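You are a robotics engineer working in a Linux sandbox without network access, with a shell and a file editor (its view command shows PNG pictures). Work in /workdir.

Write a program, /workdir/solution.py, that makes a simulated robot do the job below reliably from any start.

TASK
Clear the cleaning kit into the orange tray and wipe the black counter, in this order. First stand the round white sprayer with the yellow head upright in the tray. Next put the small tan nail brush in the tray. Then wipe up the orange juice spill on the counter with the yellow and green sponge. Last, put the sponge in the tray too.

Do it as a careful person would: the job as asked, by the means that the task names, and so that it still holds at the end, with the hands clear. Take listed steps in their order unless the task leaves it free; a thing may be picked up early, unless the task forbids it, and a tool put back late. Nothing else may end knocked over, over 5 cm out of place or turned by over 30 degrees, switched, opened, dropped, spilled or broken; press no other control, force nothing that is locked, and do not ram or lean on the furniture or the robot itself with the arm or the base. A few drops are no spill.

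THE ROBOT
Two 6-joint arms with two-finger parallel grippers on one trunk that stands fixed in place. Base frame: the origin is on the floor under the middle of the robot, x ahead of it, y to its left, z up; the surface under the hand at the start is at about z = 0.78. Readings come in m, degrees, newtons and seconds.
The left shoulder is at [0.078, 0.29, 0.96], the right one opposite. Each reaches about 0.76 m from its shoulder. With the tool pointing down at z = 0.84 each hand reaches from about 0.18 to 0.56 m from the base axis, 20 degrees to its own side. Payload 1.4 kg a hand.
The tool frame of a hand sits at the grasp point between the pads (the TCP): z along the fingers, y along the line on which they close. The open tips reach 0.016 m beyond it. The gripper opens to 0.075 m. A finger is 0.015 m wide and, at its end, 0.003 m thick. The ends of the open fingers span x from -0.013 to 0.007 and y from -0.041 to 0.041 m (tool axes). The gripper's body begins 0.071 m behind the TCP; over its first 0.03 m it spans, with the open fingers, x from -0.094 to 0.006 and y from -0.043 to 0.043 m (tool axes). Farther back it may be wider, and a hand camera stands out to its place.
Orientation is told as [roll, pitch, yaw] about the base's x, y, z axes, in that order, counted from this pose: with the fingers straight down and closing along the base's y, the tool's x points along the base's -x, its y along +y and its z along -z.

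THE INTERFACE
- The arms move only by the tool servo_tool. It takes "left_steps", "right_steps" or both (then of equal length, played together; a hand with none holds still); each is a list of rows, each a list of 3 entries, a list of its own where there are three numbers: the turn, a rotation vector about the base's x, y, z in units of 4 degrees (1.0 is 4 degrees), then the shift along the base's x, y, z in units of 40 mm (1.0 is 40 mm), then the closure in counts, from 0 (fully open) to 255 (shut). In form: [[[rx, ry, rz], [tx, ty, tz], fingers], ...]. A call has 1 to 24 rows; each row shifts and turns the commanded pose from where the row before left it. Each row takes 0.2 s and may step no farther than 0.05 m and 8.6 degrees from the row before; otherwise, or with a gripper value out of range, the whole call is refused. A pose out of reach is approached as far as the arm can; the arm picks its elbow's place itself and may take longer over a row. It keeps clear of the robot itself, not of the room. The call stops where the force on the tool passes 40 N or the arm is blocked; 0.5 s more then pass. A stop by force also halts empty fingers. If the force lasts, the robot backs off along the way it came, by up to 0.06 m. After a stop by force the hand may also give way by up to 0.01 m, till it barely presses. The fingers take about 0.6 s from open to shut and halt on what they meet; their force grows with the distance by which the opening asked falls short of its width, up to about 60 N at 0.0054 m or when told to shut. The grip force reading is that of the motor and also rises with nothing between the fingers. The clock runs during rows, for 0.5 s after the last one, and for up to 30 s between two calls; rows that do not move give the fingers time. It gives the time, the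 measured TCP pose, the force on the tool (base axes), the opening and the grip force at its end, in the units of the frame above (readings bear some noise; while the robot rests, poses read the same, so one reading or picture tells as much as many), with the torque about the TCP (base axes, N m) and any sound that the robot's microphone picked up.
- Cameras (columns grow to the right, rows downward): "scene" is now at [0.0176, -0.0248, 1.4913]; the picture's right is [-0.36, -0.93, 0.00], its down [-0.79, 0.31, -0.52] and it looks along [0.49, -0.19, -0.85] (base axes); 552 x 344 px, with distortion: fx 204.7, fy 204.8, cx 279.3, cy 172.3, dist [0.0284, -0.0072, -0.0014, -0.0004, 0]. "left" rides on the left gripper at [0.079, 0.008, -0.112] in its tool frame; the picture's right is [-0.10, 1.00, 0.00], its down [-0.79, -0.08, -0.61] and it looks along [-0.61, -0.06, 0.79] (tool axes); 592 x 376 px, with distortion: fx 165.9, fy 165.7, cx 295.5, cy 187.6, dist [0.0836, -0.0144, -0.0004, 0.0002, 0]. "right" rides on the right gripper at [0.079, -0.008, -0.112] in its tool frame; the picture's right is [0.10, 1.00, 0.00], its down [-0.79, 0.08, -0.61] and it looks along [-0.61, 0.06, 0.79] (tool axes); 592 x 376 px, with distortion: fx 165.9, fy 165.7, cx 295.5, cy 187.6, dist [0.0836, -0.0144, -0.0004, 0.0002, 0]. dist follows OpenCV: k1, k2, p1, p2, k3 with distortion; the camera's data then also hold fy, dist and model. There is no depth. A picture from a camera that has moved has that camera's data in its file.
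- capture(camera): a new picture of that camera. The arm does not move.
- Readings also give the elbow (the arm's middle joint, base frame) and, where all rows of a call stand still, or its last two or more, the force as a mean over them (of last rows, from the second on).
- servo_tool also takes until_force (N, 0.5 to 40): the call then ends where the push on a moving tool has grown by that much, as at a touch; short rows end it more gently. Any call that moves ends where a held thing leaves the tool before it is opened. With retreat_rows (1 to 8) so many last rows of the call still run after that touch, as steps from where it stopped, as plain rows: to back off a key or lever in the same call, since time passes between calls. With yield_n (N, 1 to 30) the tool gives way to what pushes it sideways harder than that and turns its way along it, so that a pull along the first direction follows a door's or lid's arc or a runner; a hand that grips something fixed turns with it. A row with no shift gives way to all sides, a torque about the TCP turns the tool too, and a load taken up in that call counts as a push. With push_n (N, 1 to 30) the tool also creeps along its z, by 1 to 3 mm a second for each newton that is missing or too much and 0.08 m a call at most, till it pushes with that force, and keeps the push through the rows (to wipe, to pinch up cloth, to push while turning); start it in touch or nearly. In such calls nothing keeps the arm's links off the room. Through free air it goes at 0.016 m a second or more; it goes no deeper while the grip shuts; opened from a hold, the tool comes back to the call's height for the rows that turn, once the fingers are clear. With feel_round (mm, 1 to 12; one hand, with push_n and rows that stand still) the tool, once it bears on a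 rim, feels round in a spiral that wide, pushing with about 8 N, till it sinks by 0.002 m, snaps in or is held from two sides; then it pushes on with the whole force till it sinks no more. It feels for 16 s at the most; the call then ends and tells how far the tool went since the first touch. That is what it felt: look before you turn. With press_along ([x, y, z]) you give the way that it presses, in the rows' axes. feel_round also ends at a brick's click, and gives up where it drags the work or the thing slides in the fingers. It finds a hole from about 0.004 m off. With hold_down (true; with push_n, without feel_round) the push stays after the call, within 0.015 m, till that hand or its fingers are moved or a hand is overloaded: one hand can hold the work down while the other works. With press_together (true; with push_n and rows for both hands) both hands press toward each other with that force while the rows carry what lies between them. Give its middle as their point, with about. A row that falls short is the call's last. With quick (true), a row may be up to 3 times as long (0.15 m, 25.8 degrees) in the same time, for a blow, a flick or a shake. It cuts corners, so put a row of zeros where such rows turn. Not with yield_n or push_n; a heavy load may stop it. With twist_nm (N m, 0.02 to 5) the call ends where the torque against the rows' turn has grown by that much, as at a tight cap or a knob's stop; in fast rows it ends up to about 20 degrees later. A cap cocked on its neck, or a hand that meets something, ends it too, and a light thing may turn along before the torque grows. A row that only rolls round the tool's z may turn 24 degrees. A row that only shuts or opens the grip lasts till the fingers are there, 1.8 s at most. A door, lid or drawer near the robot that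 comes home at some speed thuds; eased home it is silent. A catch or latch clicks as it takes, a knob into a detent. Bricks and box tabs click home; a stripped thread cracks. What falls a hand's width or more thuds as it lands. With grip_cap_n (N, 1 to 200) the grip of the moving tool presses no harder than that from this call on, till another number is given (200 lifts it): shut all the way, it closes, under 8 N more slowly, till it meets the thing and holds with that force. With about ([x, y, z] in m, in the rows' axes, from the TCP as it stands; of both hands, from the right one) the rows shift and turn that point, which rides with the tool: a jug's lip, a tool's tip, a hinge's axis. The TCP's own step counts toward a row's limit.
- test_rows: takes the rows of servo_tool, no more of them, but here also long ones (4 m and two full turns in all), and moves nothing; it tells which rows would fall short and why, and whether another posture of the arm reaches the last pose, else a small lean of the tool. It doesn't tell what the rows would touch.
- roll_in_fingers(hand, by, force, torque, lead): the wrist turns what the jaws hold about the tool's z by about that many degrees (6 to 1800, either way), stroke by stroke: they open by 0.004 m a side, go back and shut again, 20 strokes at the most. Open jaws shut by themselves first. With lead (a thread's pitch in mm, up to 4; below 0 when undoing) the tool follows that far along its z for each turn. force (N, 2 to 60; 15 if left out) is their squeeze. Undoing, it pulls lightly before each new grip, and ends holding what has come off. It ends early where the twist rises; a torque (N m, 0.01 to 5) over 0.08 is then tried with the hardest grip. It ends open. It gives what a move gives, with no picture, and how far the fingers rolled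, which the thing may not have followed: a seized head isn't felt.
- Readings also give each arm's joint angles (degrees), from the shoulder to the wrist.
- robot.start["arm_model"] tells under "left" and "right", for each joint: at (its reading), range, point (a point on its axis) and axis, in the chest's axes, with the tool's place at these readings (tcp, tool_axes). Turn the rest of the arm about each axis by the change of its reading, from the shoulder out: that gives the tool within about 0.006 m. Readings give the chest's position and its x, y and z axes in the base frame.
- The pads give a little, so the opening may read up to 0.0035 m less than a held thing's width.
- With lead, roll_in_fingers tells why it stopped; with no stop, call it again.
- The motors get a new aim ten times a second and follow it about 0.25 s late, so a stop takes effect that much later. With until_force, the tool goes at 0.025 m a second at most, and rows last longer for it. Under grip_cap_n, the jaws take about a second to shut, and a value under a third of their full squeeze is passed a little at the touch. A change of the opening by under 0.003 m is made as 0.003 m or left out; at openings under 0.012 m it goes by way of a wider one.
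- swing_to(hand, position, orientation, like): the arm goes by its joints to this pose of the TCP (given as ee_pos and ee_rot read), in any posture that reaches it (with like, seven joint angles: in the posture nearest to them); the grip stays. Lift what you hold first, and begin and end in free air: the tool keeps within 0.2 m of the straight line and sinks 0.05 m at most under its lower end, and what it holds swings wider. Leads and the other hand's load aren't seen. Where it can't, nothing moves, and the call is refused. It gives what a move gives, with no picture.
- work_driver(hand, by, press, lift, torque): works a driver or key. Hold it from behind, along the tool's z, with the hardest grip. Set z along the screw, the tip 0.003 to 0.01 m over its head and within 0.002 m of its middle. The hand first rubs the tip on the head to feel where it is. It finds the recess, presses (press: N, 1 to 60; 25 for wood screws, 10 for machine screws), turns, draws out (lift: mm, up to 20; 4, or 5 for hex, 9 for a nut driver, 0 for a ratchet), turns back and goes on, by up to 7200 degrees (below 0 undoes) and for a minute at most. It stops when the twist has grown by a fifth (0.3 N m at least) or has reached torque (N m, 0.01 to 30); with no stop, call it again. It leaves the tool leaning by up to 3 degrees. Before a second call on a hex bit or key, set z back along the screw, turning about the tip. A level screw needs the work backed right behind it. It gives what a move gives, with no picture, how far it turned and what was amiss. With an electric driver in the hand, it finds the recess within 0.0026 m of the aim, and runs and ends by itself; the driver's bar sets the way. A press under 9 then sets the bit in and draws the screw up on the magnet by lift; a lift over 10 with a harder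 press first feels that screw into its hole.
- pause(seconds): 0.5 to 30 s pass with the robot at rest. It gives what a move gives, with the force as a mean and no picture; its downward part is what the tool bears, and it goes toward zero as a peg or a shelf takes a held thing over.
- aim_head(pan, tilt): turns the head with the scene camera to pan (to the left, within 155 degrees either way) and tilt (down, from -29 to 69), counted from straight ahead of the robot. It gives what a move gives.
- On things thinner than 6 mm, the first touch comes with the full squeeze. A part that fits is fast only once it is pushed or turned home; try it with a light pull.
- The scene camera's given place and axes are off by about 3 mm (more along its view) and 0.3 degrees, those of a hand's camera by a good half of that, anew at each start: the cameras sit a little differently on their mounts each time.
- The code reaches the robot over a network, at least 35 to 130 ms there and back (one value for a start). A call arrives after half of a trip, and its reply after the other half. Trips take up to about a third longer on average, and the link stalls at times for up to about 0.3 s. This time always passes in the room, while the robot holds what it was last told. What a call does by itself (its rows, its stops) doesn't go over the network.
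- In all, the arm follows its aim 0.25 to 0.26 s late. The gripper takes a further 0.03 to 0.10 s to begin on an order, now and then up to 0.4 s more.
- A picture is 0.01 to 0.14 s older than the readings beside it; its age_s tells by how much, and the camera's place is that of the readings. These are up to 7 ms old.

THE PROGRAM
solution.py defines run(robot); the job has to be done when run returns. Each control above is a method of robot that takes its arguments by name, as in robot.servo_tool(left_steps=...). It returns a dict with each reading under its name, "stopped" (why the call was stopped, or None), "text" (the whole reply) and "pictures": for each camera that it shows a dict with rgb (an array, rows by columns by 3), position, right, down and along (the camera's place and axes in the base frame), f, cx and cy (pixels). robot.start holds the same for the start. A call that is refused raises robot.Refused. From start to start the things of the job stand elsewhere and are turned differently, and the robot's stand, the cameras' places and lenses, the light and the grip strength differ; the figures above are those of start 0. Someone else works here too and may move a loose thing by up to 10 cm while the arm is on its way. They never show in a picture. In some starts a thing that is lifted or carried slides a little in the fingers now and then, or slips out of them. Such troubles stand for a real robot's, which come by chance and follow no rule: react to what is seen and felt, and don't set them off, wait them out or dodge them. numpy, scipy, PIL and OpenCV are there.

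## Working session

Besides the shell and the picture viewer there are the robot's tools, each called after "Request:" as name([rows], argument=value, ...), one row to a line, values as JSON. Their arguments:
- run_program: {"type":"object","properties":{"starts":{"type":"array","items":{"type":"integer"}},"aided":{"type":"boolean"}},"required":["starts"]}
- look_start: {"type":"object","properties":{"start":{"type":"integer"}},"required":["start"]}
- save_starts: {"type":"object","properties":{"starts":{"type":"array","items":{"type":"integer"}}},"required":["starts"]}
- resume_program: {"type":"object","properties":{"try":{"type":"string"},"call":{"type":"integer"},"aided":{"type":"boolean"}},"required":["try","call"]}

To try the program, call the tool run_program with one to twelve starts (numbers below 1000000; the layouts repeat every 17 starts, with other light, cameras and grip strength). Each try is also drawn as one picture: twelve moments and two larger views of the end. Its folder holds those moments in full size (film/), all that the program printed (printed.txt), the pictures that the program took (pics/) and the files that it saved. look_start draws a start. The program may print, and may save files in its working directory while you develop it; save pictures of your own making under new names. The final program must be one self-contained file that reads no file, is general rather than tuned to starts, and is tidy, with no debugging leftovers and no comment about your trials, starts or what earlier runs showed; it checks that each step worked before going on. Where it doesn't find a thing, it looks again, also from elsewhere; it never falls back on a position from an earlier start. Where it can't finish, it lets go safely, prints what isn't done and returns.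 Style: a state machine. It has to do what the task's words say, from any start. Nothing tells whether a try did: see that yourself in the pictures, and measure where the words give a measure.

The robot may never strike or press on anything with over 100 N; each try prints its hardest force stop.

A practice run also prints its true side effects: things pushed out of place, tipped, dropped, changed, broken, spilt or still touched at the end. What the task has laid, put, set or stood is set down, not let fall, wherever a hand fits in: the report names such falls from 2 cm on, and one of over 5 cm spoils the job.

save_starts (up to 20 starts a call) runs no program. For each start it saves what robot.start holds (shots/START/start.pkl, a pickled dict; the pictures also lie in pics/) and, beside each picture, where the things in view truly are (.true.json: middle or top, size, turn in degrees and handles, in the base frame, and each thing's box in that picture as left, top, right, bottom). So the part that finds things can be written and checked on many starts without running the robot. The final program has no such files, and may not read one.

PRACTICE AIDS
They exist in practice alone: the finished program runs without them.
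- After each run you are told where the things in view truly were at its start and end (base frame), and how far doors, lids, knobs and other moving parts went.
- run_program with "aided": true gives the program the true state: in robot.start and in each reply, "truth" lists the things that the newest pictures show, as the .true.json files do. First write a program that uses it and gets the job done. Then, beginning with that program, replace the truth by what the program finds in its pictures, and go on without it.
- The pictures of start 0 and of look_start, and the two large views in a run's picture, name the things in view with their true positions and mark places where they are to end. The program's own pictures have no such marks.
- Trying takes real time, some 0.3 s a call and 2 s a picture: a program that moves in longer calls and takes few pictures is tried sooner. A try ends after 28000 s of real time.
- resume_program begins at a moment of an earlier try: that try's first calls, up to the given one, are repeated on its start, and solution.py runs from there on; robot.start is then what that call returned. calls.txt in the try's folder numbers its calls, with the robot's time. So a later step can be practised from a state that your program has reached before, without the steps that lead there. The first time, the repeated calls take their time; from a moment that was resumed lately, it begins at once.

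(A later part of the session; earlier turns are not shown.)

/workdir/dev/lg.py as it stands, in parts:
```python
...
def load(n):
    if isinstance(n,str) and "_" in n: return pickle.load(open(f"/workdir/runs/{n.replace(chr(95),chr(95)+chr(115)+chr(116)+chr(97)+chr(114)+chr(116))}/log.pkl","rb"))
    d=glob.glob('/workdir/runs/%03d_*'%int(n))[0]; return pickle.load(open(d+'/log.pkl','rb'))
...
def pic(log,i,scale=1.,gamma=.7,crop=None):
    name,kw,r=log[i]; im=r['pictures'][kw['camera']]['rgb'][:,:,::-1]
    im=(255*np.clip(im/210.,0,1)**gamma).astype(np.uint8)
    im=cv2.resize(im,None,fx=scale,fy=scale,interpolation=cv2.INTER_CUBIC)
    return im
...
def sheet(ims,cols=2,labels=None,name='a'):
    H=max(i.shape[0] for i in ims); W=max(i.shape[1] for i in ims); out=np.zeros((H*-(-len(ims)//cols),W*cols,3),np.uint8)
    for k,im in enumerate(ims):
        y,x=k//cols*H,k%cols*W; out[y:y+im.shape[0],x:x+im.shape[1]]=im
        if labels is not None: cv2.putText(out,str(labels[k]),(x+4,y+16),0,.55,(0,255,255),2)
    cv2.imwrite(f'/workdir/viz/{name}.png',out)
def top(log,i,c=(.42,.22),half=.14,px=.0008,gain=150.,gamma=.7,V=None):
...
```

Request:
run_program(starts=[108000,108001,108002,108003,108004,108005,108006,108007,108008,108009,108020,108024])

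```text
start 108000: the program ran to its end; ended at 181 s after 124 calls; force stops 0; side effects: none; picture: runs/045_start108000/film.png
truly, at the start (base frame, m): water sprayer middle [0.46, -0.27, 0.851], turned -90.0 degrees; tray top [0.47, -0.03, 0.784], turned -90.0 degrees; nail brush middle [0.37, 0.178, 0.797], turned 138.0 degrees; sponge middle [0.642, 0.262, 0.796]; yellow spray head middle [0.46, -0.254, 0.88], turned -90.0 degrees; red trigger middle [0.46, -0.231, 0.924], turned to -0.0 degrees (shut 0.0, open 20.0); orange tray middle [0.47, -0.03, 0.809], turned -90.0 degrees
truly, at the end (base frame, m): water sprayer middle [0.504, -0.093, 0.855], turned -147.0 degrees; tray top [0.47, -0.03, 0.784], turned -90.0 degrees; nail brush middle [0.431, -0.014, 0.801], turned 106.0 degrees; sponge middle [0.497, 0.016, 0.8]
truly, parts that move: red trigger turns from 0 (shut) to 20 (open) degrees: -0 at the start, -0 to -0 on the way, -0 at the end; bathroom cleaner trigger turns from 0 (shut) to 20 (open) degrees: -0 at the start, -0 to -0 on the way, -0 at the end; top counter drawer slides from 0 (shut) to 420 (open) mm: 0 at the start, 0 to 0 on the way, 0 at the end; left cupboard door turns from 0 (shut) to 100 (open) degrees: 0 at the start, 0 to 0 on the way, 0 at the end
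Done: the counter is wiped and the kit is in the tray.

start 108001: the program ran to its end; ended at 203 s after 148 calls; force stops 0; side effects: none; picture: runs/045_start108001/film.png
truly, at the start (base frame, m): water sprayer middle [0.46, -0.27, 0.851], turned -90.0 degrees; tray top [0.443, -0.057, 0.784], turned 4.0 degrees; nail brush middle [0.44, 0.14, 0.797], turned -15.0 degrees; sponge middle [0.664, 0.201, 0.796]; yellow spray head middle [0.46, -0.254, 0.88], turned -90.0 degrees; red trigger middle [0.46, -0.231, 0.924], turned to -0.0 degrees (shut 0.0, open 20.0); orange tray middle [0.443, -0.057, 0.809], turned 4.0 degrees
truly, at the end (base frame, m): water sprayer middle [0.511, -0.088, 0.855], turned -139.0 degrees; tray top [0.443, -0.057, 0.784], turned 4.0 degrees; nail brush middle [0.429, -0.018, 0.801], turned 4.0 degrees; sponge middle [0.399, -0.093, 0.8]
truly, parts that move: red trigger turns from 0 (shut) to 20 (open) degrees: -0 at the start, -0 to -0 on the way, -0 at the end; bathroom cleaner trigger turns from 0 (shut) to 20 (open) degrees: -0 at the start, -0 to -0 on the way, -0 at the end; top counter drawer slides from 0 (shut) to 420 (open) mm: 0 at the start, 0 to 0 on the way, 0 at the end; left cupboard door turns from 0 (shut) to 100 (open) degrees: 0 at the start, 0 to 0 on the way, 0 at the end
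Done: the counter is wiped and the kit is in the tray.

start 108002: the program ran to its end; ended at 181 s after 124 calls; force stops 0; side effects: none; picture: runs/045_start108002/film.png
truly, at the start (base frame, m): water sprayer middle [0.46, -0.22, 0.851], turned -90.0 degrees; tray top [0.439, 0.004, 0.784], turned 80.0 degrees; nail brush middle [0.355, 0.317, 0.797], turned 108.0 degrees; sponge middle [0.619, 0.256, 0.796]; yellow spray head middle [0.46, -0.204, 0.88], turned -90.0 degrees; red trigger middle [0.46, -0.181, 0.924], turned to -0.0 degrees (shut 0.0, open 20.0); orange tray middle [0.439, 0.004, 0.809], turned 80.0 degrees
truly, at the end (base frame, m): water sprayer middle [0.462, -0.068, 0.855], turned -144.0 degrees; tray top [0.439, 0.004, 0.784], turned 80.0 degrees; nail brush middle [0.493, 0.049, 0.801], turned 95.0 degrees; sponge middle [0.424, 0.031, 0.8]
truly, parts that move: red trigger turns from 0 (shut) to 20 (open) degrees: -0 at the start, -0 to -0 on the way, -0 at the end; bathroom cleaner trigger turns from 0 (shut) to 20 (open) degrees: -0 at the start, -0 to -0 on the way, -0 at the end; top counter drawer slides from 0 (shut) to 420 (open) mm: 0 at the start, 0 to 0 on the way, 0 at the end; middle counter drawer slides from 0 (shut) to 420 (open) mm: 0 at the start, 0 to 0 on the way, 0 at the end; left cupboard door turns from 0 (shut) to 100 (open) degrees: 0 at the start, 0 to 0 on the way, 0 at the end
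Done: the counter is wiped and the kit is in the tray.

start 108003: the program ran to its end; ended at 240 s after 176 calls; force stops 0; side effects: none; picture: runs/045_start108003/film.png
truly, at the start (base frame, m): water sprayer middle [0.46, -0.27, 0.851], turned -90.0 degrees; tray top [0.47, -0.03, 0.784], turned -90.0 degrees; nail brush middle [0.385, 0.258, 0.797], turned 98.0 degrees; sponge middle [0.623, 0.195, 0.796]; yellow spray head middle [0.46, -0.254, 0.88], turned -90.0 degrees; red trigger middle [0.46, -0.231, 0.924], turned to -0.0 degrees (shut 0.0, open 20.0); orange tray middle [0.47, -0.03, 0.809], turned -90.0 degrees
truly, at the end (base frame, m): water sprayer middle [0.508, -0.109, 0.855], turned -138.0 degrees; tray top [0.474, -0.041, 0.784], turned -88.0 degrees; nail brush middle [0.446, -0.045, 0.801], turned 122.0 degrees; sponge middle [0.495, 0.007, 0.8]
truly, parts that move: red trigger turns from 0 (shut) to 20 (open) degrees: -0 at the start, -0 to -0 on the way, -0 at the end; bathroom cleaner trigger turns from 0 (shut) to 20 (open) degrees: -0 at the start, -0 to -0 on the way, -0 at the end; top counter drawer slides from 0 (shut) to 420 (open) mm: 0 at the start, 0 to 0 on the way, 0 at the end; middle counter drawer slides from 0 (shut) to 420 (open) mm: 0 at the start, 0 to 0 on the way, 0 at the end; left cupboard door turns from 0 (shut) to 100 (open) degrees: 0 at the start, 0 to 0 on the way, 0 at the end
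Setback in grasp: the left hand does not get where it should
Done: the counter is wiped and the kit is in the tray.

start 108004: the program ran to its end; ended at 492 s after 334 calls; force stops 0; side effects: soap carton was pushed out of place; picture: runs/045_start108004/film.png
truly, at the start (base frame, m): water sprayer middle [0.36, -0.22, 0.851], turned -90.0 degrees; tray top [0.33, 0.014, 0.784], turned 90.0 degrees; nail brush middle [0.297, 0.327, 0.797], turned -120.0 degrees; sponge middle [0.564, 0.228, 0.796]; red trigger middle [0.36, -0.181, 0.924], turned to -0.0 degrees (shut 0.0, open 20.0); yellow spray head middle [0.36, -0.204, 0.88], turned -90.0 degrees; orange tray middle [0.33, 0.014, 0.809], turned 90.0 degrees; empty soap carton middle [0.556, 0.434, 0.797], turned -104.0 degrees; checked cloth middle [0.578, -0.134, 0.792], its own corners [[0.625, -0.073, 0.781], [0.501, -0.045, 0.781], [0.506, -0.231, 0.781], [0.618, -0.193, 0.781]], 52% lying open; red-striped cloth middle [0.615, 0.065, 0.781], its own corners [[0.504, 0.154, 0.782], [0.515, -0.039, 0.782], [0.725, -0.02, 0.781], [0.712, 0.17, 0.782]], 97% lying open; bathroom cleaner trigger middle [0.743, 0.254, 1.005], turned to -0.0 degrees (shut 0.0, open 20.0); top counter drawer middle [0.454, 0.415, 0.63], slid to 0.0 (shut 0.0, open 0.42); bathroom cleaner middle [0.755, 0.22, 0.915], turned -70.0 degrees
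truly, at the end (base frame, m): water sprayer middle [0.365, -0.05, 0.855], turned -148.0 degrees; tray top [0.33, 0.014, 0.784], turned 90.0 degrees; nail brush middle [0.375, 0.067, 0.801], turned -90.0 degrees; sponge middle [0.3, 0.049, 0.8]; laundry capsule middle [0.541, 0.583, 0.794], turned 4.0 degrees; laundry capsule middle [0.539, 0.626, 0.794], turned -2.0 degrees; empty soap carton middle [0.599, 0.471, 0.797], turned -101.0 degrees; capsule box middle [0.57, 0.605, 0.8], turned -90.0 degrees; laundry capsule middle [0.601, 0.584, 0.794], turned -4.0 degrees; yellow spray head middle [0.379, -0.041, 0.884], turned -148.0 degrees
truly, parts that move: red trigger turns from 0 (shut) to 20 (open) degrees: -0 at the start, -0 to -0 on the way, -0 at the end; bathroom cleaner trigger turns from 0 (shut) to 20 (open) degrees: -0 at the start, -0 to -0 on the way, -0 at the end; top counter drawer slides from 0 (shut) to 420 (open) mm: 0 at the start, 0 to 0 on the way, 0 at the end; middle counter drawer slides from 0 (shut) to 420 (open) mm: 0 at the start, 0 to 0 on the way, 0 at the end; left cupboard door turns from 0 (shut) to 100 (open) degrees: 0 at the start, 0 to 0 on the way, 0 at the end
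Setback in stow: stopped in row 22 (left hand): the held thing left the tool; the commanded pose is now the measured one
Setback in set_aside: stopped in row 6 (left hand): the held thing left the tool; the commanded pose is now the measured one
Setback in reach: the nail brush is not where it was
Done: the counter is wiped and the kit is in the tray.

start 108005: the program ran to its end; ended at 208 s after 151 calls; force stops 0; side effects: none; picture: runs/045_start108005/film.png
truly, at the start (base frame, m): water sprayer middle [0.46, -0.22, 0.851], turned -90.0 degrees; tray top [0.449, 0.029, 0.784], turned 89.0 degrees; nail brush middle [0.366, 0.311, 0.797], turned 7.0 degrees; sponge middle [0.678, 0.272, 0.796]; yellow spray head middle [0.46, -0.204, 0.88], turned -90.0 degrees; red trigger middle [0.46, -0.181, 0.924], turned to -0.0 degrees (shut 0.0, open 20.0); orange tray middle [0.449, 0.029, 0.809], turned 89.0 degrees
truly, at the end (base frame, m): water sprayer middle [0.48, -0.04, 0.855], turned -149.0 degrees; tray top [0.449, 0.029, 0.784], turned 89.0 degrees; nail brush middle [0.5, 0.073, 0.801], turned -91.0 degrees; sponge middle [0.43, 0.06, 0.8]
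truly, parts that move: red trigger turns from 0 (shut) to 20 (open) degrees: -0 at the start, -0 to -0 on the way, -0 at the end; bathroom cleaner trigger turns from 0 (shut) to 20 (open) degrees: -0 at the start, -0 to -0 on the way, -0 at the end; top counter drawer slides from 0 (shut) to 420 (open) mm: 0 at the start, 0 to 0 on the way, 0 at the end; middle counter drawer slides from 0 (shut) to 420 (open) mm: 0 at the start, 0 to 0 on the way, 0 at the end; left cupboard door turns from 0 (shut) to 100 (open) degrees: 0 at the start, 0 to 0 on the way, 0 at the end
Done: the counter is wiped and the kit is in the tray.

start 108006: the program ran to its end; ended at 204 s after 147 calls; force stops 0; side effects: none; picture: runs/045_start108006/film.png
truly, at the start (base frame, m): water sprayer middle [0.41, -0.32, 0.851], turned -90.0 degrees; tray top [0.414, -0.068, 0.784], turned -98.0 degrees; nail brush middle [0.328, 0.16, 0.797], turned -142.0 degrees; sponge middle [0.618, 0.197, 0.796]; red trigger middle [0.41, -0.281, 0.924], turned to -0.0 degrees (shut 0.0, open 20.0); yellow spray head middle [0.41, -0.304, 0.88], turned -90.0 degrees; orange tray middle [0.414, -0.068, 0.809], turned -98.0 degrees; checked cloth middle [0.628, -0.234, 0.792], its own corners [[0.675, -0.173, 0.781], [0.551, -0.145, 0.781], [0.556, -0.331, 0.781], [0.668, -0.293, 0.781]], 52% lying open; empty soap carton middle [0.606, 0.334, 0.797], turned -104.0 degrees; red-striped cloth middle [0.665, -0.035, 0.781], its own corners [[0.554, 0.054, 0.782], [0.565, -0.139, 0.782], [0.775, -0.12, 0.781], [0.762, 0.07, 0.782]], 97% lying open; top counter drawer middle [0.504, 0.315, 0.63], slid to 0.0 (shut 0.0, open 0.42)
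truly, at the end (base frame, m): water sprayer middle [0.437, -0.142, 0.855], turned -151.0 degrees; tray top [0.414, -0.068, 0.784], turned -98.0 degrees; nail brush middle [0.371, -0.056, 0.801], turned 83.0 degrees; sponge middle [0.449, -0.038, 0.8]; yellow spray head middle [0.451, -0.134, 0.884], turned -151.0 degrees; laundry capsule middle [0.591, 0.483, 0.794], turned 4.0 degrees; laundry capsule middle [0.589, 0.526, 0.794], turned -2.0 degrees; red trigger middle [0.471, -0.123, 0.928], turned to -0.0 degrees (shut 0.0, open 20.0); capsule box middle [0.62, 0.505, 0.8], turned -90.0 degrees; empty soap carton middle [0.606, 0.334, 0.797], turned -104.0 degrees
truly, parts that move: red trigger turns from 0 (shut) to 20 (open) degrees: -0 at the start, -0 to -0 on the way, -0 at the end; top counter drawer slides from 0 (shut) to 420 (open) mm: 0 at the start, 0 to 0 on the way, 0 at the end; bathroom cleaner trigger turns from 0 (shut) to 20 (open) degrees: -0 at the start, -0 to -0 on the way, -0 at the end; middle counter drawer slides from 0 (shut) to 420 (open) mm: 0 at the start, 0 to 0 on the way, 0 at the end; left cupboard door turns from 0 (shut) to 100 (open) degrees: 0 at the start, 0 to 0 on the way, 0 at the end
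Done: the counter is wiped and the kit is in the tray.

start 108007: the program ran to its end; ended at 186 s after 127 calls; force stops 0; side effects: none; picture: runs/045_start108007/film.png
truly, at the start (base frame, m): water sprayer middle [0.41, -0.22, 0.851], turned -90.0 degrees; tray top [0.384, 0.058, 0.784], turned -83.0 degrees; nail brush middle [0.321, 0.291, 0.797], turned 177.0 degrees; sponge middle [0.574, 0.251, 0.796]; yellow spray head middle [0.41, -0.204, 0.88], turned -90.0 degrees; red trigger middle [0.41, -0.181, 0.924], turned to -0.0 degrees (shut 0.0, open 20.0); orange tray middle [0.384, 0.058, 0.809], turned -83.0 degrees; empty soap carton middle [0.606, 0.434, 0.797], turned -104.0 degrees; top counter drawer middle [0.504, 0.415, 0.63], slid to 0.0 (shut 0.0, open 0.42)
truly, at the end (base frame, m): water sprayer middle [0.424, 0.001, 0.855], turned -143.0 degrees; tray top [0.384, 0.058, 0.784], turned -83.0 degrees; nail brush middle [0.425, 0.113, 0.801], turned 97.0 degrees; sponge middle [0.357, 0.09, 0.8]; empty soap carton middle [0.606, 0.434, 0.797], turned -104.0 degrees; laundry capsule middle [0.591, 0.583, 0.794], turned 4.0 degrees
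truly, parts that move: red trigger turns from 0 (shut) to 20 (open) degrees: -0 at the start, -0 to -0 on the way, -0 at the end; top counter drawer slides from 0 (shut) to 420 (open) mm: 0 at the start, 0 to 0 on the way, 0 at the end; bathroom cleaner trigger turns from 0 (shut) to 20 (open) degrees: -0 at the start, -0 to -0 on the way, -0 at the end; middle counter drawer slides from 0 (shut) to 420 (open) mm: 0 at the start, 0 to 0 on the way, 0 at the end; left cupboard door turns from 0 (shut) to 100 (open) degrees: 0 at the start, 0 to 0 on the way, 0 at the end
Done: the counter is wiped and the kit is in the tray.

start 108008: the program ran to its end; ended at 168 s after 118 calls; force stops 0; side effects: none; picture: runs/045_start108008/film.png
truly, at the start (base frame, m): water sprayer middle [0.36, -0.27, 0.851], turned -90.0 degrees; tray top [0.37, -0.03, 0.784], turned -90.0 degrees; nail brush middle [0.277, 0.25, 0.797], turned 168.0 degrees; sponge middle [0.548, 0.256, 0.796]; red trigger middle [0.36, -0.231, 0.924], turned to -0.0 degrees (shut 0.0, open 20.0); yellow spray head middle [0.36, -0.254, 0.88], turned -90.0 degrees; orange tray middle [0.37, -0.03, 0.809], turned -90.0 degrees; checked cloth middle [0.578, -0.184, 0.792], its own corners [[0.625, -0.123, 0.781], [0.501, -0.095, 0.781], [0.506, -0.281, 0.781], [0.618, -0.243, 0.781]], 52% lying open; empty soap carton middle [0.556, 0.384, 0.797], turned -104.0 degrees; red-striped cloth middle [0.615, 0.015, 0.781], its own corners [[0.504, 0.104, 0.782], [0.515, -0.089, 0.782], [0.725, -0.07, 0.781], [0.712, 0.12, 0.782]], 97% lying open
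truly, at the end (base frame, m): water sprayer middle [0.408, -0.09, 0.855], turned -149.0 degrees; tray top [0.37, -0.03, 0.784], turned -90.0 degrees; nail brush middle [0.321, -0.006, 0.801], turned 90.0 degrees; sponge middle [0.395, 0.01, 0.8]; laundry capsule middle [0.541, 0.533, 0.794], turned 4.0 degrees; laundry capsule middle [0.539, 0.576, 0.794], turned -2.0 degrees; empty soap carton middle [0.556, 0.384, 0.797], turned -104.0 degrees; capsule box middle [0.57, 0.555, 0.8], turned -90.0 degrees; yellow spray head middle [0.422, -0.081, 0.884], turned -149.0 degrees; laundry capsule middle [0.601, 0.534, 0.794], turned -4.0 degrees; laundry capsule middle [0.6, 0.577, 0.794], turned 3.0 degrees; red trigger middle [0.442, -0.069, 0.928], turned to -0.0 degrees (shut 0.0, open 20.0)
truly, parts that move: red trigger turns from 0 (shut) to 20 (open) degrees: -0 at the start, -0 to -0 on the way, -0 at the end; bathroom cleaner trigger turns from 0 (shut) to 20 (open) degrees: -0 at the start, -0 to -0 on the way, -0 at the end; top counter drawer slides from 0 (shut) to 420 (open) mm: 0 at the start, 0 to 0 on the way, 0 at the end; middle counter drawer slides from 0 (shut) to 420 (open) mm: 0 at the start, 0 to 0 on the way, 0 at the end; left cupboard door turns from 0 (shut) to 100 (open) degrees: 0 at the start, 0 to 0 on the way, 0 at the end
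Done: the counter is wiped and the kit is in the tray.

start 108009: the program ran to its end; ended at 190 s after 128 calls; force stops 0; side effects: none; picture: runs/045_start108009/film.png
truly, at the start (base frame, m): water sprayer middle [0.36, -0.27, 0.851], turned -90.0 degrees; tray top [0.359, 0.0, 0.784], turned -84.0 degrees; nail brush middle [0.296, 0.286, 0.797], turned -122.0 degrees; sponge middle [0.595, 0.177, 0.796]; yellow spray head middle [0.36, -0.254, 0.88], turned -90.0 degrees; red trigger middle [0.36, -0.231, 0.924], turned to -0.0 degrees (shut 0.0, open 20.0); orange tray middle [0.359, 0.0, 0.809], turned -84.0 degrees; empty soap carton middle [0.556, 0.384, 0.797], turned -104.0 degrees; red-striped cloth middle [0.615, 0.015, 0.781], its own corners [[0.504, 0.104, 0.782], [0.515, -0.089, 0.782], [0.725, -0.07, 0.781], [0.712, 0.12, 0.782]], 97% lying open; checked cloth middle [0.578, -0.184, 0.792], its own corners [[0.625, -0.123, 0.781], [0.501, -0.095, 0.781], [0.506, -0.281, 0.781], [0.618, -0.243, 0.781]], 52% lying open; top counter drawer middle [0.454, 0.365, 0.63], slid to 0.0 (shut 0.0, open 0.42)
truly, at the end (base frame, m): water sprayer middle [0.398, -0.058, 0.855], turned -140.0 degrees; tray top [0.359, 0.0, 0.784], turned -84.0 degrees; nail brush middle [0.401, 0.058, 0.801], turned 96.0 degrees; sponge middle [0.33, 0.018, 0.8]; laundry capsule middle [0.541, 0.533, 0.794], turned 4.0 degrees; laundry capsule middle [0.539, 0.576, 0.794], turned -2.0 degrees; empty soap carton middle [0.556, 0.384, 0.797], turned -104.0 degrees; capsule box middle [0.57, 0.555, 0.8], turned -90.0 degrees; laundry capsule middle [0.601, 0.534, 0.794], turned -4.0 degrees; laundry capsule middle [0.6, 0.577, 0.794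], turned 3.0 degrees; yellow spray head middle [0.411, -0.048, 0.884], turned -140.0 degrees
truly, parts that move: red trigger turns from 0 (shut) to 20 (open) degrees: -0 at the start, -0 to -0 on the way, -0 at the end; top counter drawer slides from 0 (shut) to 420 (open) mm: 0 at the start, 0 to 0 on the way, 0 at the end; bathroom cleaner trigger turns from 0 (shut) to 20 (open) degrees: -0 at the start, -0 to -0 on the way, -0 at the end; middle counter drawer slides from 0 (shut) to 420 (open) mm: 0 at the start, 0 to 0 on the way, 0 at the end; left cupboard door turns from 0 (shut) to 100 (open) degrees: 0 at the start, 0 to 0 on the way, 0 at the end
Done: the counter is wiped and the kit is in the tray.

start 108020: the program ran to its end; ended at 183 s after 129 calls; force stops 0; side effects: none; picture: runs/045_start108020/film.png
truly, at the start (base frame, m): water sprayer middle [0.46, -0.27, 0.851], turned -90.0 degrees; tray top [0.47, -0.03, 0.784], turned -90.0 degrees; nail brush middle [0.385, 0.258, 0.797], turned 98.0 degrees; sponge middle [0.623, 0.195, 0.796]; yellow spray head middle [0.46, -0.254, 0.88], turned -90.0 degrees; red trigger middle [0.46, -0.231, 0.924], turned to -0.0 degrees (shut 0.0, open 20.0); orange tray middle [0.47, -0.03, 0.809], turned -90.0 degrees
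truly, at the end (base frame, m): water sprayer middle [0.503, -0.094, 0.855], turned -141.0 degrees; tray top [0.47, -0.03, 0.784], turned -90.0 degrees; nail brush middle [0.441, -0.029, 0.801], turned 120.0 degrees; sponge middle [0.498, 0.013, 0.8]
truly, parts that move: red trigger turns from 0 (shut) to 20 (open) degrees: -0 at the start, -0 to -0 on the way, -0 at the end; bathroom cleaner trigger turns from 0 (shut) to 20 (open) degrees: -0 at the start, -0 to -0 on the way, -0 at the end; top counter drawer slides from 0 (shut) to 420 (open) mm: 0 at the start, 0 to 0 on the way, 0 at the end; middle counter drawer slides from 0 (shut) to 420 (open) mm: 0 at the start, 0 to 0 on the way, 0 at the end; left cupboard door turns from 0 (shut) to 100 (open) degrees: 0 at the start, 0 to 0 on the way, 0 at the end
Done: the counter is wiped and the kit is in the tray.

start 108024: the program ran to its end; ended at 180 s after 129 calls; force stops 0; side effects: none; picture: runs/045_start108024/film.png
truly, at the start (base frame, m): water sprayer middle [0.41, -0.22, 0.851], turned -90.0 degrees; tray top [0.384, 0.058, 0.784], turned -83.0 degrees; nail brush middle [0.321, 0.291, 0.797], turned 177.0 degrees; sponge middle [0.574, 0.251, 0.796]; yellow spray head middle [0.41, -0.204, 0.88], turned -90.0 degrees; red trigger middle [0.41, -0.181, 0.924], turned to -0.0 degrees (shut 0.0, open 20.0); orange tray middle [0.384, 0.058, 0.809], turned -83.0 degrees; empty soap carton middle [0.606, 0.434, 0.797], turned -104.0 degrees
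truly, at the end (base frame, m): water sprayer middle [0.425, -0.004, 0.855], turned -142.0 degrees; tray top [0.384, 0.058, 0.784], turned -83.0 degrees; nail brush middle [0.343, 0.072, 0.801], turned 96.0 degrees; sponge middle [0.419, 0.112, 0.8]; empty soap carton middle [0.606, 0.434, 0.797], turned -104.0 degrees; laundry capsule middle [0.591, 0.583, 0.794], turned 4.0 degrees; laundry capsule middle [0.589, 0.626, 0.794], turned -2.0 degrees
truly, parts that move: red trigger turns from 0 (shut) to 20 (open) degrees: -0 at the start, -0 to -0 on the way, -0 at the end; bathroom cleaner trigger turns from 0 (shut) to 20 (open) degrees: -0 at the start, -0 to -0 on the way, -0 at the end; top counter drawer slides from 0 (shut) to 420 (open) mm: 0 at the start, 0 to 0 on the way, 0 at the end; middle counter drawer slides from 0 (shut) to 420 (open) mm: 0 at the start, 0 to 0 on the way, 0 at the end; left cupboard door turns from 0 (shut) to 100 (open) degrees: 0 at the start, 0 to 0 on the way, 0 at the end
Done: the counter is wiped and the kit is in the tray.
```

```bash
cd /workdir; sed -n '/STATE calibrate Brush/,$p' runs/045_start108004/trace.txt | grep -v "err \|plan_grips\|find_tray\|capture\|STATE survey\|STATE reach\|STATE grasp" | sed "s/'Tray': '([^)]*)', //; s/'Sprayer': '([^)]*)', //; s/ 0.780 / /g; s/ t0)/)/g" | cut -c1-190 | head -130
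```

```text
STATE calibrate Brush {'Brush': '(0.298 0.332 y61)', 'Sponge': '(0.564 0.232 y65)'} juice 692 cpu 4.4
  #41 t63.6 servo l x24  [0.3719, 0.1532, 1.0011] [0.2, -10.0, -64.9] [3.4, -0.1, 1.5] 0.0751 0.0  
  #42 t65.5 servo l x7  [0.3334, 0.0542, 0.9893] [0.3, -10.3, -90.9] [1.2, -0.3, 1.0] 0.0751 0.0  
  #44 t68.0 servo l x9  [0.3056, 0.0469, 0.9901] [0.0, -9.8, -46.3] [2.8, -3.3, 1.3] 0.0751 0.0  
  #46 t70.5 servo l x9  [0.2941, 0.0201, 0.9877] [0.0, -10.0, -1.2] [-1.7, 3.5, -2.3] 0.0751 0.1  
    calibrate (np.True_, array([ 0.0694,  0.1844,  0.1597,  3.8528, -1.7006,  6.6894]), array([ 0.0156,  0.0147, -0.0033]))
  #49 t72.0 servo l x1  [0.2939, 0.0205, 0.9884] [0.2, -9.8, -0.8] [-1.8, 3.4, -1.8] 0.0621 0.0  
  #50 t75.0 servo l x12  [0.2853, 0.298, 0.8809] [-1.0, -24.0, 55.1] [2.7, -1.7, 1.2] 0.0621 0.0  
    look_closely Brush(0.294 0.332 0.779 y61)
    look_closely Brush(0.294 0.331 0.778 y61)
  #60 t83.0 servo l x6  [0.2904, 0.3218, 0.8095] [-0.5, -23.5, 55.2] [-1.3, -1.8, 1.3] 0.0351 54.3  
  #61 t84.4 servo l x4  [0.2896, 0.3216, 0.8339] [-0.4, -23.5, 55.1] [0.2, 0.7, -2.8] 0.0351 53.9  
STATE stow Brush {'Sponge': '(0.564 0.232 y65)', 'Brush': '(0.294 0.331 y61)'} juice 692 cpu 5.4
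    plan_spot (0.371 0.069 0.784 y-90)
  #64 t92.8 servo l x24  [0.3617, 0.1972, 0.915] [2.8, -15.0, -28.0] [-0.7, 0.5, -0.6] 0.0 41.4 stopped in row 22 (left hand): the held thing left the tool; the commanded pose is now the mea
SETBACK stopped in row 22 (left hand): the held thing left the tool; the commanded pose is now the measured one
STATE recover Brush {'Sponge': '(0.564 0.232 y65)', 'Brush': '(0.294 0.331 y61)'} juice 692 cpu 7.6
  #65 t94.8 servo l x4  [0.3617, 0.1977, 0.9151] [2.8, -15.0, -27.8] [0.1, -0.7, -0.1] 0.0478 0.1  
  #67 t99.4 servo l x11  [0.2408, 0.465, 1.039] [4.1, -16.4, 32.5] [0.6, 0.6, -0.1] 0.0478 0.1  
STATE choose Brush {'Brush': '(0.339 0.192 y171)', 'Sponge': '(0.564 0.232 y66)'} juice 690 cpu 9.3
  #69 t102.2 servo l x1  [0.2409, 0.4647, 1.0393] [4.0, -16.5, 32.9] [1.5, 1.5, -0.1] 0.0618 0.0  
    plan_nudge ['(0.406 0.191 0.807 y175 t168)', '(0.352 0.182 0.807 y175 t168)']
STATE nudge Brush {'Brush': '(0.339 0.192 y171)', 'Sponge': '(0.564 0.232 y66)'} juice 690 cpu 10.6
  #70 t108.7 servo l x23  [0.3391, 0.1934, 0.9033] [5.0, -11.0, -72.8] [0.0, 0.7, 1.5] 0.0618 0.0  
    look_closely BrushOnSide(0.340 0.204 y170)
    plan_nudge ['(0.415 0.204 0.806 y164 t164)', '(0.351 0.195 0.806 y164 t164)']
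  #72 t112.5 servo l x4  [0.3391, 0.1932, 0.9031] [5.0, -11.0, -73.2] [-0.7, 0.3, 0.6] 0.0 38.0  
  #73 t115.8 servo l x13  [0.4125, 0.2151, 0.8772] [-7.9, -14.8, -22.6] [0.5, 0.1, 0.4] 0.0 37.6  
  #78 t126.7 servo l x13  [0.2418, 0.4656, 1.0346] [4.0, -16.2, 33.0] [0.3, -0.2, -2.2] 0.0 37.9  
STATE choose BrushOnSide {'Brush': '(0.301 0.191 y-19)', 'Sponge': '(0.564 0.232 y65)'} juice 690 cpu 14.4
  #80 t129.9 servo l x1  [0.2419, 0.4658, 1.0349] [4.0, -16.3, 33.0] [-0.8, -0.7, -2.2] 0.0618 0.1  
    plan_nudge ['(0.242 0.169 0.806 y-177 t164)', '(0.295 0.206 0.806 y-177 t164)']
STATE nudge Brush {'Brush': '(0.301 0.191 y-19)', 'Sponge': '(0.564 0.232 y65)'} juice 690 cpu 15.1
  #81 t133.5 servo l x12  [0.2872, 0.1844, 0.9062] [3.1, -13.6, -31.0] [1.4, -0.1, 1.4] 0.0618 0.1  
    look_closely BrushOnSide(0.301 0.201 y165)
    plan_nudge ['(0.264 0.181 0.807 y168 t170)', '(0.276 0.226 0.807 y168 t170)']
  #83 t136.5 servo l x4  [0.2872, 0.1849, 0.9049] [3.1, -13.7, -30.9] [1.2, -0.7, 1.1] 0.0 39.9  
  #84 t137.9 servo l x4  [0.2552, 0.1673, 0.8844] [1.5, -14.9, -18.9] [3.3, -1.6, 0.8] 0.0 40.6  
  #90 t148.8 servo l x12  [0.2423, 0.4615, 1.0349] [3.8, -16.3, 33.0] [0.1, -0.9, -3.1] 0.0 40.4  
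STATE choose BrushOnSide {'Brush': '(0.312 0.220 y139)', 'Sponge': '(0.564 0.232 y65)'} juice 690 cpu 17.6
  #92 t151.5 servo l x1  [0.2418, 0.4616, 1.036] [3.8, -16.3, 33.0] [0.8, -0.2, -1.4] 0.0624 0.2  
  #93 t156.3 servo l x21  [0.2984, 0.2295, 0.881] [6.5, -22.8, -48.4] [2.0, 0.2, 0.1] 0.0624 0.1  
    look_closely BrushOnSide(0.307 0.219 y-41)
  #95 t158.0 servo l x1  [0.2983, 0.2295, 0.8809] [6.5, -22.8, -48.4] [3.3, 0.2, 1.5] 0.0624 0.0  
  #96 t159.2 servo l x3  [0.3029, 0.2148, 0.8887] [4.1, -12.3, -48.1] [-2.1, 2.0, -0.2] 0.0624 0.2  
    look_closely BrushOnSide(0.307 0.219 y-40)
    look_closely BrushOnSide(0.307 0.218 y-40)
  #108 t169.3 servo l x6  [0.3097, 0.2003, 0.8238] [3.5, -13.8, -46.5] [0.9, -0.7, 0.5] 0.0386 53.8  
  #109 t170.7 servo l x4  [0.306, 0.202, 0.8443] [3.1, -13.4, -46.5] [0.6, -0.1, -4.2] 0.0386 53.4  
STATE set_aside BrushOnSide {'Sponge': '(0.564 0.232 y65)', 'BrushOnSide': '(0.307 0.218 y-40)'} juice 690 cpu 19.7
    plan_counter_spot (0.438 0.391 0.794 y-40 t72)
  #111 t175.9 servo l x22  [0.403, 0.3512, 0.8542] [73.8, 0.8, -50.8] [0.0, -1.3, 2.2] 0.0386 52.9  
  #117 t181.2 servo l x4  [0.4059, 0.3506, 0.8287] [76.0, -1.0, -49.7] [-2.0, 1.4, 4.7] 0.0481 0.1  
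  #119 t187.8 servo l x21  [0.2426, 0.4614, 1.0392] [4.0, -16.0, 33.8] [1.7, 2.2, 0.8] 0.0486 0.0  
STATE choose BrushOnSide {'Brush': '(0.441 0.371 y137)', 'Sponge': '(0.564 0.232 y65)'} juice 710 cpu 20.4
  #121 t189.4 servo l x1  [0.2421, 0.4612, 1.0407] [4.0, -16.4, 34.0] [-0.4, -0.7, -2.8] 0.0624 0.1  
  #122 t193.9 servo l x19  [0.4232, 0.3882, 0.8738] [6.5, -19.5, -50.5] [-2.3, 0.7, 0.9] 0.0624 0.0  
    look_closely BrushOnSide(0.436 0.371 y-42)
  #124 t195.6 servo l x1  [0.4233, 0.3882, 0.8739] [6.5, -19.5, -50.5] [-1.0, 0.0, 0.1] 0.0624 0.0  
  #125 t197.2 servo l x5  [0.4421, 0.3685, 0.8931] [4.9, -1.6, -48.6] [-5.1, 0.3, -0.5] 0.0624 0.0  
    look_closely BrushOnSide(0.436 0.371 y-41)
    look_closely BrushOnSide(0.436 0.370 y-41)
  #137 t208.3 servo l x6  [0.4458, 0.3699, 0.8277] [5.6, -1.1, -47.4] [3.6, 0.6, 8.2] 0.0197 53.6  
  #138 t209.7 servo l x4  [0.4319, 0.3621, 0.8352] [2.1, -0.9, -47.2] [1.3, 1.0, -3.0] 0.0197 53.9  
STATE set_aside BrushOnSide {'Sponge': '(0.564 0.232 y65)', 'BrushOnSide': '(0.436 0.370 y-41)'} juice 710 cpu 23.2
    plan_counter_spot (0.447 0.403 0.794 y-41 t72)
  #140 t215.3 servo l x24  [0.4119, 0.358, 0.8566] [75.8, 3.5, -41.8] [-1.0, -1.2, 3.6] 0.0197 53.8  
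  #141 t216.1 servo l x1  [0.4115, 0.358, 0.8566] [75.8, 3.6, -41.8] [0.2, -0.7, 1.5] 0.0197 54.1  
  #147 t221.2 servo l x4  [0.4111, 0.3605, 0.8286] [77.1, 2.1, -40.1] [-1.9, -1.5, 4.3] 0.0475 0.1  
  #149 t227.5 servo l x18  [0.2415, 0.4649, 1.0356] [3.7, -16.1, 33.0] [1.6, 0.7, 0.5] 0.0475 0.2  
STATE choose BrushOnSide {'BrushOnBack': '(0.437 0.385 y-45)', 'Sponge': '(0.564 0.232 y65)'} juice 863 cpu 24.9
  #151 t230.1 servo l x1  [0.2411, 0.4647, 1.0356] [3.7, -16.0, 33.0] [0.8, 0.2, -1.8] 0.0616 0.0  
  #152 t234.5 servo l x19  [0.4401, 0.379, 0.8898] [4.3, -1.0, -51.0] [-4.8, 0.0, -0.9] 0.0616 0.1  
    look_closely BrushOnBack(0.436 0.386 y-43)
    look_closely BrushOnBack(0.436 0.388 y-42)
  #162 t243.0 servo l x6  [0.4387, 0.3844, 0.8194] [3.9, -1.1, -48.8] [-2.4, -0.6, 0.9] 0.027 54.3  
  #163 t244.3 servo l x4  [0.4389, 0.3845, 0.8424] [3.8, -1.1, -48.7] [0.5, 0.6, -3.4] 0.027 54.0  
STATE set_aside BrushOnBack {'Sponge': '(0.564 0.232 y65)', 'BrushOnBack': '(0.436 0.388 y-42)'} juice 863 cpu 26.3
    plan_counter_spot (0.446 0.400 0.796 y-42 t72)
  #165 t250.1 servo l x24  [0.4112, 0.3626, 0.8578] [74.1, 3.4, -43.1] [0.7, -0.5, 2.9] 0.027 54.1  
  #166 t250.8 servo l x1  [0.4112, 0.3625, 0.8578] [74.1, 3.4, -43.1] [0.3, -1.5, 2.7] 0.027 54.0  
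  #172 t256.2 servo l x4  [0.4137, 0.3672, 0.828] [76.2, 2.0, -41.5] [-1.2, -0.5, 5.5] 0.0478 0.1  
  #174 t262.2 servo l x18  [0.2368, 0.4632, 1.036] [3.8, -16.0, 33.5] [0.9, -0.8, -2.7] 0.0481 0.0  
STATE choose BrushOnBack {'BrushOnSide': '(0.436 0.385 y-43)', 'Sponge': '(0.564 0.232 y65)'} juice 870 cpu 28.1
  #176 t264.9 servo l x1  [0.2364, 0.4629, 1.0372] [3.8, -16.0, 33.5] [-0.6, -1.1, -3.1] 0.0621 0.0  
  #177 t269.3 servo l x19  [0.4421, 0.3823, 0.8893] [4.3, -1.2, -49.6] [-6.2, -0.9, 0.1] 0.0621 0.1  
    look_closely BrushOnSide(0.433 0.385 y-45)
    look_closely BrushOnSide(0.433 0.386 y-44)
  #187 t277.9 servo l x6  [0.4394, 0.3819, 0.8212] [4.8, -0.8, -51.3] [2.8, 0.3, 2.4] 0.0332 54.4  
  #188 t279.3 servo l x4  [0.4377, 0.3815, 0.8442] [4.2, -0.4, -51.3] [3.8, 0.6, -3.7] 0.0332 53.6  
STATE set_aside BrushOnSide {'Sponge': '(0.564 0.232 y65)', 'BrushOnSide': '(0.433 0.386 y-44)'} juice 870 cpu 29.4
    plan_counter_spot (0.445 0.398 0.794 y-44 t72)
  #190 t281.4 servo l x24  [0.4425, 0.3815, 0.9443] [7.0, -0.3, -52.1] [-3.4, 0.0, -1.2] 0.0 42.1 stopped in row 6 (left hand): the held thing left the tool; the commanded pose is now the me
SETBACK stopped in row 6 (left hand): the held thing left the tool; the commanded pose is now the measured one
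STATE recover BrushOnSide {'Sponge': '(0.564 0.232 y65)', 'BrushOnSide': '(0.433 0.386 y-44)'} juice 870 cpu 29.6
  #191 t283.2 servo l x4  [0.4427, 0.3814, 0.9444] [7.0, -0.3, -52.2] [-0.8, -0.6, 0.6] 0.0478 0.1  
  #193 t289.0 servo l x17  [0.2428, 0.4622, 1.0389] [3.7, -16.3, 33.1] [2.7, 0.6, 2.4] 0.0478 0.1  
STATE choose BrushOnSide {'BrushOnBack': '(0.499 0.439 y116)', 'Sponge': '(0.564 0.232 y65)'} juice 867 cpu 31.0
  #195 t291.3 servo l x1  [0.2431, 0.4622, 1.0385] [3.7, -16.3, 33.2] [1.7, 1.0, 1.8] 0.0618 0.0  
  #196 t295.3 servo l x16  [0.4907, 0.436, 0.8897] [-3.9, -1.6, 108.8] [-8.9, -2.7, -2.1] 0.0618 0.2  
    look_closely BrushOnBack(0.498 0.435 y117)
    look_closely BrushOnBack(0.498 0.435 y117)
  #207 t304.8 servo l x6  [0.4923, 0.43, 0.8208] [-4.2, -2.1, 110.5] [0.6, 1.7, 2.3] 0.027 54.5  
  #208 t306.2 servo l x4  [0.4896, 0.4288, 0.8407] [-3.5, -2.3, 110.5] [1.0, 0.5, -2.4] 0.027 54.1  
STATE set_aside BrushOnBack {'Sponge': '(0.564 0.232 y65)', 'BrushOnBack': '(0.498 0.435 y117)'} juice 867 cpu 32.3
    plan_counter_spot (0.483 0.450 0.796 y-18 t72)
  #210 t312.0 servo l x24  [0.4821, 0.4306, 0.8909] [47.1, -25.0, 4.2] [-1.4, -0.2, -1.2] 0.027 53.7  
  #211 t314.6 servo l x10  [0.4676, 0.4051, 0.8526] [73.1, 2.4, -19.6] [1.0, -1.1, 1.9] 0.027 54.0  
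  #217 t319.8 servo l x4  [0.4662, 0.4054, 0.8264] [76.0, 2.1, -19.1] [-1.9, -0.2, 4.4] 0.0478 0.0  
  #219 t325.3 servo l x15  [0.2421, 0.4645, 1.0451] [3.9, -16.8, 33.2] [0.0, 0.4, 1.1] 0.0481 0.0  
  #221 t328.0 aim_h l x0 {'pan': 25, 'tilt': 55} [0.2419, 0.4646, 1.0452] [3.9, -16.8, 33.3] [-0.1, 0.8, -0.4] 0.0481 0.2  
STATE choose BrushOnBack {'Sponge': '(0.564 0.232 y65)', 'Brush': '(0.551 0.428 y163)'} juice 736 cpu 34.7
  #223 t329.9 servo l x1  [0.242, 0.4646, 1.0451] [4.0, -16.8, 33.3] [0.0, -0.3, -0.7] 0.0621 0.1  
  #224 t333.1 servo l x13  [0.5262, 0.4336, 0.8761] [6.5, -21.4, -24.0] [-5.0, -0.8, -0.8] 0.0621 0.0  
SETBACK the nail brush is not where it was
STATE recover Brush {'Sponge': '(0.564 0.232 y65)', 'Brush': '(0.551 0.428 y163)'} juice 736 cpu 35.3
  #226 t335.2 servo l x4  [0.5267, 0.4333, 0.8757] [6.6, -21.5, -24.0] [-5.5, -0.7, -0.5] 0.0481 0.1  
  #228 t339.8 servo l x11  [0.2425, 0.4638, 1.04] [4.0, -16.2, 32.6] [2.5, 1.2, 2.9] 0.0481 0.0  
  #229 t341.2 aim_h l x0 {'pan': 0, 'tilt': 55} [0.2424, 0.4638, 1.04] [4.0, -16.2, 32.6] [1.9, 2.3, 1.7] 0.0481 0.1  
STATE choose Brush {'BrushOnSide': '(0.456 0.510 y-20)', 'Sponge': '(0.564 0.232 y65)'} juice 870 cpu 36.7
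  #231 t343.8 servo l x1  [0.2412, 0.4634, 1.0396] [4.2, -16.2, 33.1] [1.8, 1.1, 1.5] 0.0621 0.1  
  #232 t346.6 servo l x11  [0.457, 0.5138, 0.8898] [4.2, -1.8, -26.2] [-5.3, -2.0, -0.6] 0.0621 0.1  
    look_closely BrushOnSide(0.452 0.511 y-24)
    look_closely BrushOnSide(0.454 0.512 y-24)
  #243 t355.8 servo l x6  [0.4544, 0.5149, 0.8219] [4.5, -0.9, -30.5] [-2.3, -0.9, 1.9] 0.034 54.0  
  #244 t357.2 servo l x4  [0.4521, 0.5137, 0.8417] [3.7, -0.5, -30.5] [0.2, -0.1, -3.6] 0.034 54.4  
STATE set_aside BrushOnSide {'Sponge': '(0.564 0.232 y65)', 'BrushOnSide': '(0.454 0.512 y-24)'} juice 870 cpu 37.9
    plan_counter_spot (0.461 0.527 0.794 y-24 t72)
  #246 t362.9 servo l x24  [0.4386, 0.4844, 0.8814] [74.9, 3.5, -25.1] [0.3, -1.0, 2.0] 0.034 53.8  
  #247 t363.9 servo l x2  [0.4342, 0.4841, 0.8555] [74.8, 3.7, -25.1] [-0.4, 0.2, 1.6] 0.034 54.1  
```

View /workdir/runs/045_start108004/film.png

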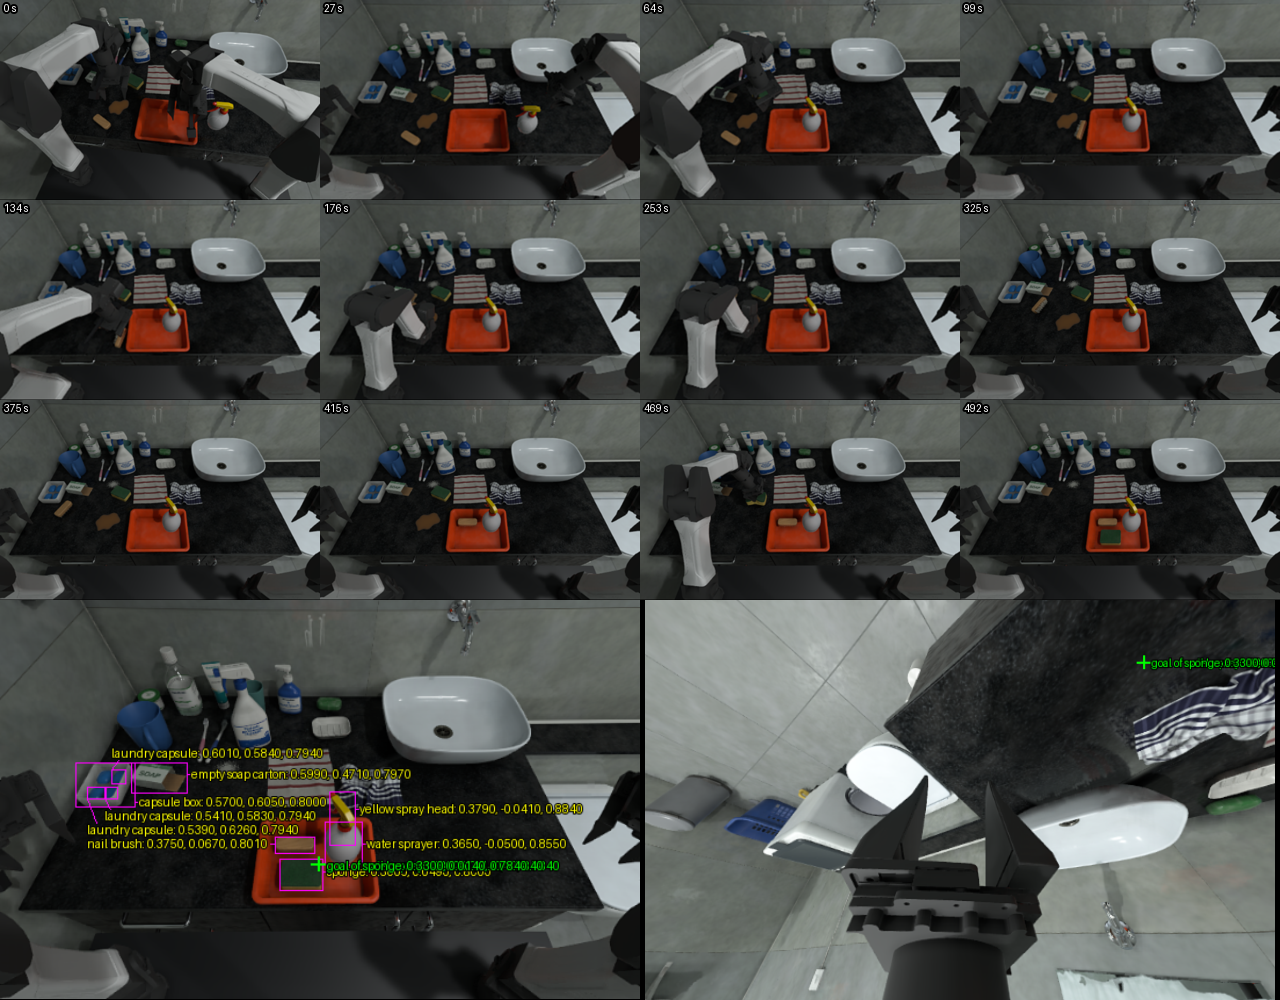

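```bash
cd /workdir/dev; python3 - <<'E'
from lg import *
log=load('045_108004')
sc=[i for i,e in enumerate(log) if e[0]=='capture' and e[1]['camera']=='scene' and 60<i<260]
print(sc)
sheet([top(log,i,(.45,.36),.22,.0013,130) for i in sc],4,sc,'a')
hs=[71,82,94,110,123,139,153,178,189,197,233]
hs=[i for i in hs if log[i][0]=='capture']
sheet([pic(log,i,1.)[20:300,130:470] for i in hs],4,hs,'b')
E
```

```text
[68, 79, 91, 120, 150, 175, 194, 220, 222, 230, 256]
```

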